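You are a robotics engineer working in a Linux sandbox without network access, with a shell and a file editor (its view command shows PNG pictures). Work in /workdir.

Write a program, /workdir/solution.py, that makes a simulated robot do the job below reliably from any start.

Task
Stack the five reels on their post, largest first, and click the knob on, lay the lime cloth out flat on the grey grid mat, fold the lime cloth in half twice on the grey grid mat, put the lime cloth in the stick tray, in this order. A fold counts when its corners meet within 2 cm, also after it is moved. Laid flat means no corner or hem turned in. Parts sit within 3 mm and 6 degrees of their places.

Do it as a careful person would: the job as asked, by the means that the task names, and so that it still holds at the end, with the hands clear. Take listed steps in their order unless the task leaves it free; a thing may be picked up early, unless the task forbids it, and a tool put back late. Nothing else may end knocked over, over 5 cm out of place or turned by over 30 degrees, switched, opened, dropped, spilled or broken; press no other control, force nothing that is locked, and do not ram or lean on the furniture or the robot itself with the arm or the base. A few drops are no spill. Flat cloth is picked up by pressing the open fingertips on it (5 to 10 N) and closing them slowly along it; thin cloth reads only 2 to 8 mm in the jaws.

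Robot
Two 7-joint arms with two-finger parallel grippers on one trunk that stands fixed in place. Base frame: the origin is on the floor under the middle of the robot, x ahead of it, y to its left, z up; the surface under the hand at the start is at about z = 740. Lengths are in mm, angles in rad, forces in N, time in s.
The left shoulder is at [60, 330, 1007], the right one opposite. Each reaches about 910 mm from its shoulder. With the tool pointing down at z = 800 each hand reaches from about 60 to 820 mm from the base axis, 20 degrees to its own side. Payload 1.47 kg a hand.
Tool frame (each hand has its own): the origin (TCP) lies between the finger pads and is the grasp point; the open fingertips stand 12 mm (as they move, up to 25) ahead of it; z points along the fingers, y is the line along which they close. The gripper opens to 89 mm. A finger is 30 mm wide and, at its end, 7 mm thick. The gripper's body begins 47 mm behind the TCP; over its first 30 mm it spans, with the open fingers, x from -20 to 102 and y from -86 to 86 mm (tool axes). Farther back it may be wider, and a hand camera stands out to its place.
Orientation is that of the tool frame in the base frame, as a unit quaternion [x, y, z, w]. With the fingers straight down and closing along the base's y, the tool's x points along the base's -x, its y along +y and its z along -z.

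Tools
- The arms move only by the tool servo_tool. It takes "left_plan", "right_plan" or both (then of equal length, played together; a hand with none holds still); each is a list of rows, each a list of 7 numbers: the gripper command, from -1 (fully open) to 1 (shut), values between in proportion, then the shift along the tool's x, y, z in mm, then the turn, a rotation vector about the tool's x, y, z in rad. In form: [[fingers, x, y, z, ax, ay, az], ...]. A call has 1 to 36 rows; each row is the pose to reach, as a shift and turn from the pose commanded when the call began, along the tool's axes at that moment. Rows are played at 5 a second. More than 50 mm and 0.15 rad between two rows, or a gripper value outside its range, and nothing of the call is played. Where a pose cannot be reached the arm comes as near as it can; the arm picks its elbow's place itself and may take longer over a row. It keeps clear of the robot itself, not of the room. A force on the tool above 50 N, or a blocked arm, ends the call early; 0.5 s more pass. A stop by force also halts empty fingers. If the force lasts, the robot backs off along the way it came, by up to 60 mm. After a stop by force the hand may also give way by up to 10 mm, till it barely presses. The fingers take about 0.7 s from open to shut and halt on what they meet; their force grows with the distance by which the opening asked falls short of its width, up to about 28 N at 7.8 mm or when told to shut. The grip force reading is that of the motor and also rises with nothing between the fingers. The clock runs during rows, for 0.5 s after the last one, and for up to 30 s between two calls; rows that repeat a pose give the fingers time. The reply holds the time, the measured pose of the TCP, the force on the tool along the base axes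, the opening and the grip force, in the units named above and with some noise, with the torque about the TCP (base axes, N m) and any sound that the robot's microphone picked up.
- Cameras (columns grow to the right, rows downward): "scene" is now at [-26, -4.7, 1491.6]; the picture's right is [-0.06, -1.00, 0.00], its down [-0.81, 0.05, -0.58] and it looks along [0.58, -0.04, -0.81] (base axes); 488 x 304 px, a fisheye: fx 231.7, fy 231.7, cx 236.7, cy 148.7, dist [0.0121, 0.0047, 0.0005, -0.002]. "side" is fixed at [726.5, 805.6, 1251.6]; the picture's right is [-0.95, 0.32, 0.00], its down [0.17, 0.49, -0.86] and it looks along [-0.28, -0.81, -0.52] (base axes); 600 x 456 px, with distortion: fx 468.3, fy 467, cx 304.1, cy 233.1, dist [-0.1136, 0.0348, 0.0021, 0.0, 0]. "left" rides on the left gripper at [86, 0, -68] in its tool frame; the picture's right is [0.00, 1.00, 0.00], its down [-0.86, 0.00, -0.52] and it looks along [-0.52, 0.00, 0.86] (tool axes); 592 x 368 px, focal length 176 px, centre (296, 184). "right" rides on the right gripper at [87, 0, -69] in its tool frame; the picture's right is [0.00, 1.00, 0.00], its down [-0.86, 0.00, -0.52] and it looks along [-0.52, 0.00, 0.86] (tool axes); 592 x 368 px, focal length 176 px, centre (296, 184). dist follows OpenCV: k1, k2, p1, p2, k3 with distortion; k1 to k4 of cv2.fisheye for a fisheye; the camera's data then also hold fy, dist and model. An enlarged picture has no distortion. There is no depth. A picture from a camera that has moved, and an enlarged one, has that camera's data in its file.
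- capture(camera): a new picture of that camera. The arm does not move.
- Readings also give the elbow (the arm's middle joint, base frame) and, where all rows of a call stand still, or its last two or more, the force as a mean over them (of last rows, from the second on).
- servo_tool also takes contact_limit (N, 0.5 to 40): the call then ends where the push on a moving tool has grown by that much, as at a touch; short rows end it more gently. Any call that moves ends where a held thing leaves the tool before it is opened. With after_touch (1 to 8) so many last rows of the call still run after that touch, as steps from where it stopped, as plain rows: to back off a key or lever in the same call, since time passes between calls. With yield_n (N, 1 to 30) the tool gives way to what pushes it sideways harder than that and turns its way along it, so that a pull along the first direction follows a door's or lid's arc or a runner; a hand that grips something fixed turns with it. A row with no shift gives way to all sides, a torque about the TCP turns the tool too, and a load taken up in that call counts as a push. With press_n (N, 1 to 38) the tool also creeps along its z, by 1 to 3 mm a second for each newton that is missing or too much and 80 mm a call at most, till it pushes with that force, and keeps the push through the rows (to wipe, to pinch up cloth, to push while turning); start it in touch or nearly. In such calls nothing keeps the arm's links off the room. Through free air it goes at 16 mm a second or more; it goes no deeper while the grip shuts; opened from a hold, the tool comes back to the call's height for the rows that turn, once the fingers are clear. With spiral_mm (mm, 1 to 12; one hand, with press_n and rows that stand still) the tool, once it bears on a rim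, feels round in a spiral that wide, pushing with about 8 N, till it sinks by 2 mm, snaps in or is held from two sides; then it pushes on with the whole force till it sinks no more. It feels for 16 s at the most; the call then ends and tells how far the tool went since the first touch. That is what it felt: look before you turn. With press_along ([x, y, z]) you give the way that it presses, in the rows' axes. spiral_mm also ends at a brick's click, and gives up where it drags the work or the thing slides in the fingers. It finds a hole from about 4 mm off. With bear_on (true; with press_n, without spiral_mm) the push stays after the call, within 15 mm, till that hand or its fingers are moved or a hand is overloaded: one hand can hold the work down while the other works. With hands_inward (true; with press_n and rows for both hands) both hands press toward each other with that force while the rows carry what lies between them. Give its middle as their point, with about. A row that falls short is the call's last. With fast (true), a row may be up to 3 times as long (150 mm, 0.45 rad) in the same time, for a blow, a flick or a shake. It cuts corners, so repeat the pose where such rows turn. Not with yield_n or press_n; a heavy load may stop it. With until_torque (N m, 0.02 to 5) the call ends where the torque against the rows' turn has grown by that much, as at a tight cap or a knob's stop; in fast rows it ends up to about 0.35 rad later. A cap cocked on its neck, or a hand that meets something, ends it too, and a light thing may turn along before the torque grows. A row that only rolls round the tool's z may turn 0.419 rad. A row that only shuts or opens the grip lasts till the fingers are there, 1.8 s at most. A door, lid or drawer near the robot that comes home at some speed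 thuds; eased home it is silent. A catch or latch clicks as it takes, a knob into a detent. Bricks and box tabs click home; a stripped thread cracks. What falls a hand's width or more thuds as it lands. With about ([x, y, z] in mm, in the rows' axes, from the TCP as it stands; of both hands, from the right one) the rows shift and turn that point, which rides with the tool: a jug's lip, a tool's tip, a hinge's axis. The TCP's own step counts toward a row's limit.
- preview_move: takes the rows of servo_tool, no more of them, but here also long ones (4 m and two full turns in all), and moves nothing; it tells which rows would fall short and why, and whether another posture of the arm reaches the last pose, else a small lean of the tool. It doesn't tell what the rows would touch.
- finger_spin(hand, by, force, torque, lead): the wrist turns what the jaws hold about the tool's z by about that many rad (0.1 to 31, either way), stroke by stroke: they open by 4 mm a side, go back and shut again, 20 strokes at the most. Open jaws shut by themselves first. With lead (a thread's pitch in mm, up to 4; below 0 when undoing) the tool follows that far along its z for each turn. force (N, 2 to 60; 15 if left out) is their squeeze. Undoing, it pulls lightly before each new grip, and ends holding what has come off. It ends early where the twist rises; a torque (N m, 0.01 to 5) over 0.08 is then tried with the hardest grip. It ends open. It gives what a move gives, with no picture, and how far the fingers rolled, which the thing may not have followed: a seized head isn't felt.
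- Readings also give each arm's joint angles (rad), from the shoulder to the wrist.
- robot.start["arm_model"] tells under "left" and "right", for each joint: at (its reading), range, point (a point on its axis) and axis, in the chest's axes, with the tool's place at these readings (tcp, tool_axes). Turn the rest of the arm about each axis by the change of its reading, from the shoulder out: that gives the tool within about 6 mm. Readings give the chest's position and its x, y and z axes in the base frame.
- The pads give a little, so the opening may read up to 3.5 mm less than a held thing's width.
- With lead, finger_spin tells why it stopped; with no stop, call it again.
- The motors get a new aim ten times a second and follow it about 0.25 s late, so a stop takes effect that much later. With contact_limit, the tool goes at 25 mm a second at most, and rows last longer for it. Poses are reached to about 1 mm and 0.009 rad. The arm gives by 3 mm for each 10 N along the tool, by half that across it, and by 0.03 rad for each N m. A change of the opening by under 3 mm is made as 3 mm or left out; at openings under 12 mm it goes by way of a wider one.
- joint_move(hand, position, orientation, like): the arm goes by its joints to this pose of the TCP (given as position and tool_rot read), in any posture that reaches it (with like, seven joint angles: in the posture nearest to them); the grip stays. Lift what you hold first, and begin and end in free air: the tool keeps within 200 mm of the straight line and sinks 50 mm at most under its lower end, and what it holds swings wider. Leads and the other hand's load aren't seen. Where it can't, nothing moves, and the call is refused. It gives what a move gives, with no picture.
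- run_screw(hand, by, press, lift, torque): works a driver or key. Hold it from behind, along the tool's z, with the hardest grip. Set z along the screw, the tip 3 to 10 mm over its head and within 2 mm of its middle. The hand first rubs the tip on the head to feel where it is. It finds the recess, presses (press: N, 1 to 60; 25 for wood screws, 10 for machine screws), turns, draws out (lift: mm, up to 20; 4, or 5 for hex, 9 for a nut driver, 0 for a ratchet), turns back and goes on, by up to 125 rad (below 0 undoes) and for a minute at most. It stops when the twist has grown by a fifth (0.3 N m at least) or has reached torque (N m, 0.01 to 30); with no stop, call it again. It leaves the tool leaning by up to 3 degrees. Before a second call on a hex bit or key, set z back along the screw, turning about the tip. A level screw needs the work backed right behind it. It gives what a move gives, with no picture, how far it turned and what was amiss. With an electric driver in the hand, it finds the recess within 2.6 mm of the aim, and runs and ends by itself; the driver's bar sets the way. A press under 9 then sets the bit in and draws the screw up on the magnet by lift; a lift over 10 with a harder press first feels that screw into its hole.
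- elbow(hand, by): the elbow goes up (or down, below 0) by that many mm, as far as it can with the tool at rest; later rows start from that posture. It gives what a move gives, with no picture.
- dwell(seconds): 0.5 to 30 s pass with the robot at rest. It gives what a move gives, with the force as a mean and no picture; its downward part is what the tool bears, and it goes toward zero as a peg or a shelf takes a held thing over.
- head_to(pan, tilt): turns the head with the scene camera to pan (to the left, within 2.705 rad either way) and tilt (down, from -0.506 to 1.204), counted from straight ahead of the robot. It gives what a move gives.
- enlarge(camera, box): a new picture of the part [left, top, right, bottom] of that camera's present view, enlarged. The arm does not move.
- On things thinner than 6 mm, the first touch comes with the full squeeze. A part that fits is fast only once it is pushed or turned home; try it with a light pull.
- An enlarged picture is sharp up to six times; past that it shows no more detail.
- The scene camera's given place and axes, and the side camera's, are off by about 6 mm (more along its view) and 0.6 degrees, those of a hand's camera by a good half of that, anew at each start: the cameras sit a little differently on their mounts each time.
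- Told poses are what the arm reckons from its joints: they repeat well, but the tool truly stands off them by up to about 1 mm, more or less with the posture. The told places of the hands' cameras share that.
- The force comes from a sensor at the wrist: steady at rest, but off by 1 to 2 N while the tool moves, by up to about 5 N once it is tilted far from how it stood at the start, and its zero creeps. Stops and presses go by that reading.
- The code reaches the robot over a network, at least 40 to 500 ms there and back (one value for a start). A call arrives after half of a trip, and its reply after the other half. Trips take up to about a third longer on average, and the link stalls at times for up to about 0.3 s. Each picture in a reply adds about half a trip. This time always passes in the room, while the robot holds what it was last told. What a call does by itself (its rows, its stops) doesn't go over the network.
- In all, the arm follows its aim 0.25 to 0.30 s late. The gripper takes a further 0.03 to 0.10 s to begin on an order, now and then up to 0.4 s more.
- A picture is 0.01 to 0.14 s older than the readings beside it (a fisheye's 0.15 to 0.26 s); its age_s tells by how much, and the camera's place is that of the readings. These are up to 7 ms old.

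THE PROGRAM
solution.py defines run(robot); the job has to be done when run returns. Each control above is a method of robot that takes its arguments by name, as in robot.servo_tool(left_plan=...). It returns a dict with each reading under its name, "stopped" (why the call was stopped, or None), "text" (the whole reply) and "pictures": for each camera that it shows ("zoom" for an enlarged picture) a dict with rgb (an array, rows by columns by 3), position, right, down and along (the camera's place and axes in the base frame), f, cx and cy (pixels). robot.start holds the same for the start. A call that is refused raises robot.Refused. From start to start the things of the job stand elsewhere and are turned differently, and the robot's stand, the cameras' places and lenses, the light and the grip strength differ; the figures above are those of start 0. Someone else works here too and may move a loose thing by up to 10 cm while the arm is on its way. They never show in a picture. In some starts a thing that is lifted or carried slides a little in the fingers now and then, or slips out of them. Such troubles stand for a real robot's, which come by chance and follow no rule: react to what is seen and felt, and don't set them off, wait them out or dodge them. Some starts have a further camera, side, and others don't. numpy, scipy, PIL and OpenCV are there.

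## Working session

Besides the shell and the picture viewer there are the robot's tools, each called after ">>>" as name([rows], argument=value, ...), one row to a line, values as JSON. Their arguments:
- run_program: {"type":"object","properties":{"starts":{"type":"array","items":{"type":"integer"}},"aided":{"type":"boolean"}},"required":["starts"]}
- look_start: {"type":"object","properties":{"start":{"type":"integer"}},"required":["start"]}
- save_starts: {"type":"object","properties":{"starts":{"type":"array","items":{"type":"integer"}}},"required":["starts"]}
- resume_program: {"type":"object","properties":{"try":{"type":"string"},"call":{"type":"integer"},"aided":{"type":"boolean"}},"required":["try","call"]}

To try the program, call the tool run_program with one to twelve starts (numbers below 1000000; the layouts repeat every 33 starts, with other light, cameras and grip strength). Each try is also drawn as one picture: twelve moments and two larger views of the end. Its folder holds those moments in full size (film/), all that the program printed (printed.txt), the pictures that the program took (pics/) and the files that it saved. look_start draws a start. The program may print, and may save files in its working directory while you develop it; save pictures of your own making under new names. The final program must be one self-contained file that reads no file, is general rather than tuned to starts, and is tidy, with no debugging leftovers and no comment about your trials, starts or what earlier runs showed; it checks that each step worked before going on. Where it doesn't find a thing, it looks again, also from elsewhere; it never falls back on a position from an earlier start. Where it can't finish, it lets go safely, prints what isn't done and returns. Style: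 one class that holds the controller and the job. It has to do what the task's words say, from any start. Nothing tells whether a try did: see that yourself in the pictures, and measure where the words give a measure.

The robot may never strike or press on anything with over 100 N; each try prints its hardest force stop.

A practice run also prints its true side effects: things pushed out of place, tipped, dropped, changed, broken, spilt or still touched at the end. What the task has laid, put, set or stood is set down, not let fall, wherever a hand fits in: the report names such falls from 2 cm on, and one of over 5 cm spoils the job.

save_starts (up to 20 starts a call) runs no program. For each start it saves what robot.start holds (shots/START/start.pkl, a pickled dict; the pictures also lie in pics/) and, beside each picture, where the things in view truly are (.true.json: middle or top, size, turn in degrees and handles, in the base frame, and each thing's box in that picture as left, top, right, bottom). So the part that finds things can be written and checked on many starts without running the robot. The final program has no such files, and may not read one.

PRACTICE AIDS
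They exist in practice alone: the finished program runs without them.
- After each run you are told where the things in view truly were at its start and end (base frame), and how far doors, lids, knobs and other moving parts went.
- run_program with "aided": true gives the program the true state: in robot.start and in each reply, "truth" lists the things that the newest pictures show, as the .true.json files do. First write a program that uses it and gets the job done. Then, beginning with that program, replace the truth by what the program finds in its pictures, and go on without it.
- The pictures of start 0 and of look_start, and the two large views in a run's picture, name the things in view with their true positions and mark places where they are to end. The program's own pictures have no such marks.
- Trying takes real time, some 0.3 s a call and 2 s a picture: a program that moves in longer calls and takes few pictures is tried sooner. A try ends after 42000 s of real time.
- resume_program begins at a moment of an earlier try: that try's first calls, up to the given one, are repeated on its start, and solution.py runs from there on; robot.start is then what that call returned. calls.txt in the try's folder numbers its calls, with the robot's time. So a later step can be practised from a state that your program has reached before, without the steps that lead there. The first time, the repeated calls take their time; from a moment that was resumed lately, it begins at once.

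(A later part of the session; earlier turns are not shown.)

>>> run_program(starts=[4,8,5,13,6,2,3,7], aided=true)

```text
start 4: the program ran to its end; ended at 446 s after 224 calls; force stops 0; side effects: none; picture: runs/084_start4/film.png
truly, at the start (base frame, mm): ribbon post middle [370.0, 16.0, 794.0], turned 168.0 degrees; purple satin reel middle [389.0, -351.0, 748.0], turned -113.0 degrees; orange satin reel middle [294.0, 137.0, 748.0], turned 19.0 degrees; red satin reel middle [364.0, -437.0, 748.0], turned -143.0 degrees; teal satin reel middle [494.0, 170.0, 748.0], turned -127.0 degrees; pink satin reel middle [770.0, -414.0, 748.0], turned -111.0 degrees; post knob middle [595.0, -442.0, 750.0], turned -164.0 degrees; lime cloth middle [602.0, -122.0, 742.0], its own corners [[431.0, 20.0, 742.0], [461.0, -281.0, 743.0], [763.0, -258.0, 743.0], [734.0, 43.0, 745.0]], 100% lying open; grey grid mat top [635.0, -155.0, 742.0], turned 90.0 degrees; stick tray top [718.0, 174.0, 744.0], turned -88.0 degrees; stick tray middle [718.0, 174.0, 752.0], turned -88.0 degrees; red tape gun middle [466.0, 494.0, 769.0], turned 10.0 degrees
truly, at the end (base frame, mm): ribbon post middle [370.0, 16.0, 794.0], turned 168.0 degrees; purple satin reel middle [389.0, -351.0, 748.0], turned -113.0 degrees; orange satin reel middle [294.0, 137.0, 748.0], turned 19.0 degrees; red satin reel middle [364.0, -437.0, 748.0], turned -143.0 degrees; teal satin reel middle [494.0, 170.0, 748.0], turned -127.0 degrees; pink satin reel middle [770.0, -414.0, 748.0], turned -111.0 degrees; post knob middle [595.0, -442.0, 750.0], turned -164.0 degrees; lime cloth middle [643.0, -171.0, 743.0], its own corners [[495.0, -16.0, 743.0], [488.0, -311.0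, 747.0], [781.0, -326.0, 743.0], [794.0, -24.0, 745.0]], 100% lying open; grey grid mat top [635.0, -155.0, 742.0], turned 90.0 degrees; stick tray top [718.0, 174.0, 744.0], turned -88.0 degrees; brown shipping carton back bottom flap middle [408.0, 720.0, 752.0], turned to 0.0 degrees (shut 90.0, open 0.0); brown shipping carton right bottom flap middle [412.0, 685.0, 745.0], turned to -0.0 degrees (shut 90.0, open 0.0); red tape gun middle [466.0, 494.0, 769.0], turned 10.0 degrees; brown shipping carton back wall middle [502.0, 720.0, 752.0], turned to 178.0 degrees (shut 90.0, open 0.0)
truly, parts that move: brown shipping carton back bottom flap turns from 90 (shut) to 0 (open) degrees: 0 at the start, 0 to 0 on the way, 0 at the end; brown shipping carton right bottom flap turns from 90 (shut) to 0 (open) degrees: -0 at the start, -0 to -0 on the way, -0 at the end; brown shipping carton back wall turns from 90 (shut) to 0 (open) degrees: 178 at the start, 178 to 178 on the way, 178 at the end
variant A
lay at call 47
294/b-2/1.00 297/b-0/1.00 FLAT
293/b-2/1.00 296/b-0/1.00 FLAT
295/b0/1.00 293/b-1/1.00 FLAT
292/b251/1.00 293/b-0/1.00 FLAT

start 8: the program ran to its end; ended at 545 s after 282 calls; force stops 0; side effects: none; picture: runs/084_start8/film.png
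truly, at the start (base frame, mm): ribbon post middle [460.0, 185.0, 794.0], turned -73.0 degrees; purple satin reel middle [621.0, -325.0, 748.0], turned 4.0 degrees; orange satin reel middle [367.0, 30.0, 748.0], turned -27.0 degrees; red satin reel middle [489.0, -325.0, 748.0], turned -115.0 degrees; teal satin reel middle [468.0, 303.0, 748.0], turned 63.0 degrees; pink satin reel middle [399.0, -233.0, 748.0], turned -51.0 degrees; post knob middle [751.0, -301.0, 750.0], turned -149.0 degrees; lime cloth middle [650.0, -61.0, 742.0], its own corners [[507.0, 109.0, 743.0], [482.0, -193.0, 743.0], [784.0, -223.0, 743.0], [808.0, 78.0, 745.0]], 100% lying open; grey grid mat top [635.0, -55.0, 742.0], turned 90.0 degrees; stick tray top [675.0, 275.0, 744.0], turned -91.0 degrees; stick tray middle [675.0, 275.0, 752.0], turned -91.0 degrees
truly, at the end (base frame, mm): ribbon post middle [460.0, 185.0, 794.0], turned -73.0 degrees; purple satin reel middle [621.0, -325.0, 748.0], turned 4.0 degrees; orange satin reel middle [367.0, 30.0, 748.0], turned -27.0 degrees; red satin reel middle [489.0, -325.0, 748.0], turned -115.0 degrees; teal satin reel middle [468.0, 303.0, 748.0], turned 63.0 degrees; pink satin reel middle [399.0, -233.0, 748.0], turned -51.0 degrees; post knob middle [751.0, -301.0, 750.0], turned -149.0 degrees; lime cloth middle [624.0, -87.0, 743.0], its own corners [[478.0, 44.0, 743.0], [501.0, -197.0, 743.0], [767.0, -221.0, 743.0], [766.0, 68.0, 743.0]], 90% lying open; grey grid mat top [635.0, -55.0, 742.0], turned 90.0 degrees; stick tray top [675.0, 275.0, 744.0], turned -91.0 degrees; brown shipping carton right bottom flap middle [412.0, 785.0, 745.0], turned to -0.0 degrees (shut 90.0, open 0.0); red tape gun middle [466.0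, 594.0, 769.0], turned 10.0 degrees; brown shipping carton back bottom flap middle [408.0, 820.0, 752.0], turned to 0.0 degrees (shut 90.0, open 0.0)
truly, parts that move: brown shipping carton right bottom flap turns from 90 (shut) to 0 (open) degrees: -0 at the start, -0 to -0 on the way, -0 at the end; brown shipping carton back bottom flap turns from 90 (shut) to 0 (open) degrees: 0 at the start, 0 to 0 on the way, 0 at the end
variant A
lay at call 47
  stop: servo_tool stopped in row 5 (right hand): the held thing left the tool; the commanded pose 
289/b387/0.98 289/b6/0.97 290/b2/0.97 294/b3/0.99 FLAT
290/b18438/0.97 292/b4/0.99 296/b1/1.00 FLAT
  stop: servo_tool stopped in row 5 (left hand): the held thing left the tool; the commanded pose i
pinch failed
289/b-0/0.98 nopinch
  stop: servo_tool stopped in row 9 (right hand): the held thing left the tool; the commanded pose 
288/b5/0.97 277/b42/0.89 277/b32/0.89 279/b18/0.90 bad

start 5: the program ran to its end; ended at 290 s after 156 calls; force stops 0; side effects: none; picture: runs/084_start5/film.png
truly, at the start (base frame, mm): ribbon post middle [408.0, 219.0, 794.0], turned 77.0 degrees; purple satin reel middle [378.0, -79.0, 748.0], turned 126.0 degrees; orange satin reel middle [379.0, 120.0, 748.0], turned 167.0 degrees; red satin reel middle [580.0, -289.0, 748.0], turned 105.0 degrees; teal satin reel middle [470.0, 330.0, 748.0], turned 160.0 degrees; pink satin reel middle [663.0, -311.0, 748.0], turned -3.0 degrees; post knob middle [464.0, -327.0, 750.0], turned -172.0 degrees; lime cloth middle [646.0, -69.0, 742.0], its own corners [[439.0, 11.0, 743.0], [563.0, -265.0, 741.0], [842.0, -146.0, 742.0], [719.0, 129.0, 745.0]], 100% lying open; grey grid mat top [635.0, -55.0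, 742.0], turned 90.0 degrees; stick tray top [662.0, 279.0, 744.0], turned -95.0 degrees; stick tray middle [662.0, 279.0, 752.0], turned -95.0 degrees; red tape gun middle [466.0, 594.0, 769.0], turned 10.0 degrees; shipping label middle [702.0, 575.0, 815.0], turned -90.0 degrees
truly, at the end (base frame, mm): ribbon post middle [408.0, 219.0, 794.0], turned 77.0 degrees; purple satin reel middle [378.0, -79.0, 748.0], turned 126.0 degrees; orange satin reel middle [379.0, 120.0, 748.0], turned 167.0 degrees; red satin reel middle [580.0, -289.0, 748.0], turned 105.0 degrees; teal satin reel middle [470.0, 330.0, 748.0], turned 160.0 degrees; pink satin reel middle [663.0, -311.0, 748.0], turned -3.0 degrees; post knob middle [464.0, -327.0, 750.0], turned -172.0 degrees; lime cloth middle [646.0, -58.0, 743.0], its own corners [[492.0, 88.0, 743.0], [508.0, -194.0, 743.0], [791.0, -204.0, 743.0], [791.0, 97.0, 745.0]], 100% lying open; grey grid mat top [635.0, -55.0, 742.0], turned 90.0 degrees; stick tray top [662.0, 279.0, 744.0], turned -95.0 degrees; brown shipping carton right bottom flap middle [412.0, 785.0, 745.0], turned to -0.0 degrees (shut 90.0, open 0.0); red tape gun middle [466.0, 594.0, 769.0], turned 10.0 degrees; brown shipping carton back bottom flap middle [408.0, 820.0, 752.0], turned to 0.0 degrees (shut 90.0, open 0.0)
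truly, parts that move: brown shipping carton right bottom flap turns from 90 (shut) to 0 (open) degrees: -0 at the start, -0 to -0 on the way, -0 at the end; brown shipping carton back bottom flap turns from 90 (shut) to 0 (open) degrees: 0 at the start, 0 to 0 on the way, 0 at the end
variant B
lay at call 47
295/b8/1.00 288/b5/0.98 294/b5/1.00 291/b2/1.00 bad

start 13: the program ran to its end; ended at 745 s after 332 calls; force stops 0; side effects: none; picture: runs/084_start13/film.png
truly, at the start (base frame, mm): ribbon post middle [399.0, -134.0, 794.0], turned -28.0 degrees; purple satin reel middle [419.0, -249.0, 748.0], turned -174.0 degrees; orange satin reel middle [417.0, 132.0, 748.0], turned -85.0 degrees; red satin reel middle [515.0, -453.0, 748.0], turned 55.0 degrees; teal satin reel middle [464.0, 47.0, 748.0], turned -145.0 degrees; pink satin reel middle [789.0, -433.0, 748.0], turned -119.0 degrees; post knob middle [406.0, -320.0, 750.0], turned -99.0 degrees; lime cloth middle [667.0, -174.0, 742.0], its own corners [[491.0, -39.0, 743.0], [532.0, -339.0, 743.0], [833.0, -303.0, 743.0], [792.0, -4.0, 745.0]], 100% lying open; grey grid mat top [685.0, -155.0, 742.0], turned 90.0 degrees; stick tray top [713.0, 173.0, 744.0], turned -92.0 degrees; stick tray middle [713.0, 173.0, 752.0], turned -92.0 degrees
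truly, at the end (base frame, mm): ribbon post middle [399.0, -134.0, 794.0], turned -28.0 degrees; purple satin reel middle [419.0, -249.0, 748.0], turned -174.0 degrees; orange satin reel middle [417.0, 132.0, 748.0], turned -85.0 degrees; red satin reel middle [515.0, -453.0, 748.0], turned 55.0 degrees; teal satin reel middle [464.0, 47.0, 748.0], turned -145.0 degrees; pink satin reel middle [789.0, -433.0, 748.0], turned -119.0 degrees; post knob middle [406.0, -320.0, 750.0], turned -99.0 degrees; lime cloth middle [699.0, -156.0, 743.0], its own corners [[547.0, -2.0, 743.0], [548.0, -300.0, 743.0], [845.0, -306.0, 743.0], [840.0, -5.0, 743.0]], 99% lying open; grey grid mat top [685.0, -155.0, 742.0], turned 90.0 degrees; stick tray top [713.0, 173.0, 744.0], turned -92.0 degrees; brown shipping carton back bottom flap middle [458.0, 720.0, 752.0], turned to 0.0 degrees (shut 90.0, open 0.0); brown shipping carton right bottom flap middle [462.0, 685.0, 745.0], turned to -0.0 degrees (shut 90.0, open 0.0)
truly, parts that move: brown shipping carton back bottom flap turns from 90 (shut) to 0 (open) degrees: 0 at the start, 0 to 0 on the way, 0 at the end; brown shipping carton right bottom flap turns from 90 (shut) to 0 (open) degrees: -0 at the start, -0 to -0 on the way, -0 at the end
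variant B
lay at call 47
294/b2/1.00 296/b4/1.00 FLAT
292/b-1/1.00 292/b3/1.00 294/b1/1.00 FLAT
292/b4/0.99 295/b-0/1.00 295/b1/1.00 295/b2/1.00 FLAT
291/b-1/0.99 288/b1/0.97 292/b3/0.99 FLAT

start 6: the program ran to its end; ended at 634 s after 304 calls; force stops 0; side effects: none; picture: runs/084_start6/film.png
truly, at the start (base frame, mm): ribbon post middle [398.0, -103.0, 794.0], turned -30.0 degrees; purple satin reel middle [788.0, -332.0, 748.0], turned 85.0 degrees; orange satin reel middle [409.0, 265.0, 748.0], turned -1.0 degrees; red satin reel middle [673.0, -346.0, 748.0], turned 72.0 degrees; teal satin reel middle [427.0, 341.0, 748.0], turned -60.0 degrees; pink satin reel middle [486.0, -306.0, 748.0], turned -3.0 degrees; post knob middle [426.0, -321.0, 750.0], turned 101.0 degrees; lime cloth middle [629.0, -31.0, 742.0], its own corners [[418.0, 36.0, 741.0], [558.0, -232.0, 743.0], [830.0, -97.0, 743.0], [689.0, 170.0, 742.0]], 100% lying open; grey grid mat top [635.0, -55.0, 742.0], turned 90.0 degrees; stick tray top [697.0, 289.0, 744.0], turned -91.0 degrees; yellow painting t-shirt middle [590.0, -669.0, 765.0], its own corners (two of the hem, then the upper outer ends) [[580.0, -692.0, 741.0], [574.0, -669.0, 793.0], [540.0, -753.0, 741.0], [550.0, -573.0, 741.0]], the middle of its top edge [717.0, -730.0, 747.0], 21% lying open; stick tray middle [697.0, 289.0, 752.0], turned -91.0 degrees
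truly, at the end (base frame, mm): ribbon post middle [398.0, -103.0, 794.0], turned -30.0 degrees; purple satin reel middle [788.0, -332.0, 748.0], turned 85.0 degrees; orange satin reel middle [409.0, 265.0, 748.0], turned -1.0 degrees; red satin reel middle [673.0, -346.0, 748.0], turned 72.0 degrees; teal satin reel middle [427.0, 341.0, 748.0], turned -60.0 degrees; pink satin reel middle [486.0, -306.0, 748.0], turned -3.0 degrees; post knob middle [426.0, -321.0, 750.0], turned 101.0 degrees; lime cloth middle [648.0, -56.0, 743.0], its own corners [[495.0, 97.0, 745.0], [496.0, -198.0, 744.0], [796.0, -206.0, 743.0], [790.0, 94.0, 745.0]], 99% lying open; grey grid mat top [635.0, -55.0, 742.0], turned 90.0 degrees; stick tray top [697.0, 289.0, 744.0], turned -91.0 degrees; brown shipping carton right bottom flap middle [412.0, 785.0, 745.0], turned to -0.0 degrees (shut 90.0, open 0.0); red tape gun middle [466.0, 594.0, 769.0], turned 10.0 degrees; brown shipping carton back bottom flap middle [408.0, 820.0, 752.0], turned to 0.0 degrees (shut 90.0, open 0.0)
truly, parts that move: brown shipping carton right bottom flap turns from 90 (shut) to 0 (open) degrees: -0 at the start, -0 to -0 on the way, -0 at the end; brown shipping carton back bottom flap turns from 90 (shut) to 0 (open) degrees: 0 at the start, 0 to 0 on the way, 0 at the end
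variant C
lay at call 47
286/b-1/0.97 283/b9/0.95 293/b1/1.00 FLAT
283/b-1/0.96 283/b4/0.93 293/b1/1.00 FLAT
282/b1/0.95 281/b2/0.93 292/b1/1.00 FLAT
281/b0/0.94 273/b52/0.88 289/b1/0.98 291/b4/0.99 bad

start 2: the program ran to its end; ended at 286 s after 146 calls; force stops 0; side effects: none; picture: runs/084_start2/film.png
truly, at the start (base frame, mm): ribbon post middle [384.0, -170.0, 794.0], turned -32.0 degrees; purple satin reel middle [307.0, -349.0, 748.0], turned 108.0 degrees; orange satin reel middle [490.0, 60.0, 748.0], turned -114.0 degrees; red satin reel middle [589.0, -554.0, 748.0], turned -48.0 degrees; teal satin reel middle [443.0, 199.0, 748.0], turned 90.0 degrees; pink satin reel middle [457.0, -470.0, 748.0], turned -68.0 degrees; post knob middle [522.0, -535.0, 750.0], turned -54.0 degrees; lime cloth middle [649.0, -202.0, 742.0], its own corners [[432.0, -159.0, 743.0], [601.0, -410.0, 741.0], [856.0, -245.0, 741.0], [687.0, 5.0, 744.0]], 100% lying open; grey grid mat top [635.0, -205.0, 742.0], turned 90.0 degrees; stick tray top [724.0, 145.0, 744.0], turned -87.0 degrees; stick tray middle [724.0, 145.0, 752.0], turned -87.0 degrees; red tape gun middle [466.0, 444.0, 769.0], turned 10.0 degrees; shipping label middle [702.0, 425.0, 815.0], turned -90.0 degrees
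truly, at the end (base frame, mm): ribbon post middle [384.0, -170.0, 794.0], turned -32.0 degrees; purple satin reel middle [307.0, -349.0, 748.0], turned 108.0 degrees; orange satin reel middle [490.0, 60.0, 748.0], turned -114.0 degrees; red satin reel middle [589.0, -554.0, 748.0], turned -48.0 degrees; teal satin reel middle [443.0, 199.0, 748.0], turned 90.0 degrees; pink satin reel middle [457.0, -470.0, 748.0], turned -68.0 degrees; post knob middle [522.0, -535.0, 750.0], turned -54.0 degrees; lime cloth middle [565.0, -245.0, 749.0], its own corners [[534.0, -326.0, 743.0], [596.0, -63.0, 743.0], [498.0, -341.0, 743.0], [559.0, -229.0, 745.0]], 30% lying open; grey grid mat top [635.0, -205.0, 742.0], turned 90.0 degrees; stick tray top [724.0, 145.0, 744.0], turned -87.0 degrees; brown shipping carton back bottom flap middle [408.0, 670.0, 752.0], turned to 0.0 degrees (shut 90.0, open 0.0); brown shipping carton right bottom flap middle [412.0, 635.0, 745.0], turned to -0.0 degrees (shut 90.0, open 0.0); brown shipping carton back wall middle [502.0, 670.0, 752.0], turned to 178.0 degrees (shut 90.0, open 0.0); brown shipping carton front bottom flap middle [408.0, 840.0, 742.0], turned to 0.0 degrees (shut 90.0, open 0.0)
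truly, parts that move: brown shipping carton back bottom flap turns from 90 (shut) to 0 (open) degrees: 0 at the start, 0 to 0 on the way, 0 at the end; brown shipping carton right bottom flap turns from 90 (shut) to 0 (open) degrees: -0 at the start, -0 to -0 on the way, -0 at the end; brown shipping carton back wall turns from 90 (shut) to 0 (open) degrees: 178 at the start, 178 to 178 on the way, 178 at the end; brown shipping carton front bottom flap turns from 90 (shut) to 0 (open) degrees: 0 at the start, 0 to 0 on the way, 0 at the end; brown shipping carton left bottom flap turns from 90 (shut) to 0 (open) degrees: 0 at the start, 0 to 0 on the way, 0 at the end; brown shipping carton right wall turns from 90 (shut) to 0 (open) degrees: 2 at the start, 2 to 2 on the way, 2 at the end
variant C
lay at call 47
161/b53/0.32 160/b103/0.31 156/b324/0.30 150/b49/0.30 bad

start 3: the program ran to its end; ended at 249 s after 144 calls; force stops 0; side effects: none; picture: runs/084_start3/film.png
truly, at the start (base frame, mm): ribbon post middle [318.0, 161.0, 794.0], turned -91.0 degrees; purple satin reel middle [535.0, -385.0, 748.0], turned 10.0 degrees; orange satin reel middle [374.0, -50.0, 748.0], turned -8.0 degrees; red satin reel middle [377.0, -178.0, 748.0], turned 31.0 degrees; teal satin reel middle [489.0, 247.0, 748.0], turned -4.0 degrees; pink satin reel middle [544.0, -313.0, 748.0], turned 133.0 degrees; post knob middle [877.0, -278.0, 750.0], turned -115.0 degrees; lime cloth middle [628.0, -20.0, 742.0], its own corners [[460.0, 125.0, 743.0], [483.0, -177.0, 743.0], [786.0, -159.0, 743.0], [763.0, 142.0, 745.0]], 100% lying open; grey grid mat top [635.0, -55.0, 742.0], turned 90.0 degrees; stick tray top [666.0, 278.0, 744.0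], turned -92.0 degrees; stick tray middle [666.0, 278.0, 752.0], turned -92.0 degrees
truly, at the end (base frame, mm): ribbon post middle [318.0, 161.0, 794.0], turned -91.0 degrees; purple satin reel middle [535.0, -385.0, 748.0], turned 10.0 degrees; orange satin reel middle [374.0, -50.0, 748.0], turned -8.0 degrees; red satin reel middle [377.0, -178.0, 748.0], turned 31.0 degrees; teal satin reel middle [489.0, 247.0, 748.0], turned -4.0 degrees; pink satin reel middle [544.0, -313.0, 748.0], turned 133.0 degrees; post knob middle [877.0, -278.0, 750.0], turned -115.0 degrees; lime cloth middle [648.0, -57.0, 743.0], its own corners [[495.0, 91.0, 743.0], [499.0, -205.0, 743.0], [796.0, -203.0, 743.0], [793.0, 98.0, 744.0]], 100% lying open; grey grid mat top [635.0, -55.0, 742.0], turned 90.0 degrees; stick tray top [666.0, 278.0, 744.0], turned -92.0 degrees; brown shipping carton right bottom flap middle [412.0, 785.0, 745.0], turned to -0.0 degrees (shut 90.0, open 0.0); red tape gun middle [466.0, 594.0, 769.0], turned 10.0 degrees; brown shipping carton back bottom flap middle [408.0, 820.0, 752.0], turned to 0.0 degrees (shut 90.0, open 0.0)
truly, parts that move: brown shipping carton right bottom flap turns from 90 (shut) to 0 (open) degrees: -0 at the start, -0 to -0 on the way, -0 at the end; brown shipping carton back bottom flap turns from 90 (shut) to 0 (open) degrees: 0 at the start, 0 to 0 on the way, 0 at the end
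variant D
lay at call 47
292/b197/0.98 291/b1/0.98 294/b3/1.00 295/b3/1.00 bad

start 7: the program ran to its end; ended at 416 s after 212 calls; force stops 0; side effects: none; picture: runs/084_start7/film.png
truly, at the start (base frame, mm): ribbon post middle [380.0, 125.0, 794.0], turned 61.0 degrees; purple satin reel middle [544.0, -413.0, 748.0], turned -10.0 degrees; orange satin reel middle [396.0, 324.0, 748.0], turned 148.0 degrees; red satin reel middle [418.0, -192.0, 748.0], turned -58.0 degrees; teal satin reel middle [319.0, 295.0, 748.0], turned 52.0 degrees; pink satin reel middle [690.0, -275.0, 748.0], turned 98.0 degrees; post knob middle [479.0, -295.0, 750.0], turned -162.0 degrees; lime cloth middle [647.0, -50.0, 742.0], its own corners [[486.0, 103.0, 743.0], [495.0, -199.0, 743.0], [798.0, -197.0, 743.0], [790.0, 105.0, 745.0]], 100% lying open; grey grid mat top [635.0, -55.0, 742.0], turned 90.0 degrees; stick tray top [597.0, 295.0, 744.0], turned 93.0 degrees; stick tray middle [597.0, 295.0, 752.0], turned 93.0 degrees
truly, at the end (base frame, mm): ribbon post middle [380.0, 125.0, 794.0], turned 61.0 degrees; purple satin reel middle [544.0, -413.0, 748.0], turned -10.0 degrees; orange satin reel middle [396.0, 324.0, 748.0], turned 148.0 degrees; red satin reel middle [418.0, -192.0, 748.0], turned -58.0 degrees; teal satin reel middle [319.0, 295.0, 748.0], turned 52.0 degrees; pink satin reel middle [690.0, -275.0, 748.0], turned 98.0 degrees; post knob middle [479.0, -295.0, 750.0], turned -162.0 degrees; lime cloth middle [649.0, -56.0, 743.0], its own corners [[493.0, 94.0, 743.0], [501.0, -201.0, 743.0], [798.0, -204.0, 743.0], [790.0, 97.0, 744.0]], 100% lying open; grey grid mat top [635.0, -55.0, 742.0], turned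 90.0 degrees; stick tray top [597.0, 295.0, 744.0], turned 93.0 degrees; brown shipping carton right bottom flap middle [412.0, 785.0, 745.0], turned to -0.0 degrees (shut 90.0, open 0.0); red tape gun middle [466.0, 594.0, 769.0], turned 10.0 degrees; brown shipping carton back bottom flap middle [408.0, 820.0, 752.0], turned to 0.0 degrees (shut 90.0, open 0.0)
truly, parts that move: brown shipping carton right bottom flap turns from 90 (shut) to 0 (open) degrees: -0 at the start, -0 to -0 on the way, -0 at the end; brown shipping carton back bottom flap turns from 90 (shut) to 0 (open) degrees: 0 at the start, 0 to 0 on the way, 0 at the end
variant D
lay at call 47
291/b399/0.98 292/b1/0.98 294/b2/1.00 293/b3/1.00 FLAT
289/b119/0.97 291/b121/0.98 289/b1/0.97 294/b2/1.00 bad
```

```bash
cd /workdir && ls && cat final.sh && cat mk.sh && wc -l dev/*.py
```

```text
dev
devonly.py
final.sh
lay.py
mk.sh
mont.py
pics
runs
shots
solution.py
start0
summ.py
cat dev/core.py dev/vis.py dev/ctl.py dev/see.py dev/stack.py dev/cloth.py dev/flat.py dev/main.py | grep -v 'self\.note(' | sed 's/Refused as why:  # dev/Refused:/' > solution.py; python3 -c "import solution"
cat dev/core.py dev/vis.py dev/ctl.py dev/see.py dev/stack.py dev/cloth.py dev/flat.py dev/main.py dev/aid.py dev/log.py dev/$1.py > solution.py; python3 -c "import solution"
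    48 dev/aid.py
   196 dev/base.py
  1090 dev/baseline_069.py
   165 dev/cloth.py
   163 dev/cloth_v1.py
   194 dev/cloth_v2.py
   185 dev/cloth_v3.py
   154 dev/cloth_v4.py
   188 dev/cloth_v5.py
   129 dev/core.py
   218 dev/ctl.py
    37 dev/e1.py
    25 dev/e10.py
     9 dev/e11.py
    30 dev/e12.py
    20 dev/e13.py
    41 dev/e14.py
    18 dev/e15.py
    34 dev/e16.py
    24 dev/e17.py
    16 dev/e18.py
    36 dev/e19.py
    26 dev/e2.py
    25 dev/e20.py
    85 dev/e21.py
    55 dev/e22.py
    46 dev/e23.py
    41 dev/e24.py
    38 dev/e25.py
    38 dev/e26.py
    77 dev/e27.py
   102 dev/e28.py
    92 dev/e29.py
    25 dev/e3.py
    97 dev/e30.py
    92 dev/e31.py
   115 dev/e32.py
    42 dev/e33.py
    29 dev/e34.py
    26 dev/e35.py
    33 dev/e36.py
    31 dev/e37.py
    32 dev/e38.py
    32 dev/e39.py
     9 dev/e4.py
    30 dev/e40.py
    34 dev/e41.py
    27 dev/e42.py
     3 dev/e43.py
    15 dev/e44.py
    12 dev/e45.py
     8 dev/e46.py
    29 dev/e47.py
    11 dev/e48.py
     7 dev/e49.py
    24 dev/e5.py
    39 dev/e50.py
    32 dev/e6.py
    18 dev/e7.py
    27 dev/e8.py
    20 dev/e9.py
    33 dev/find.py
    80 dev/flat.py
    16 dev/lib.py
    63 dev/log.py
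    84 dev/main.py
    15 dev/offline.py
    19 dev/packs.py
    29 dev/rect.py
    98 dev/see.py
    10 dev/seq.py
   158 dev/stack.py
    18 dev/t.py
   262 dev/vis.py
    77 dev/vis_v1.py
  5506 total
```

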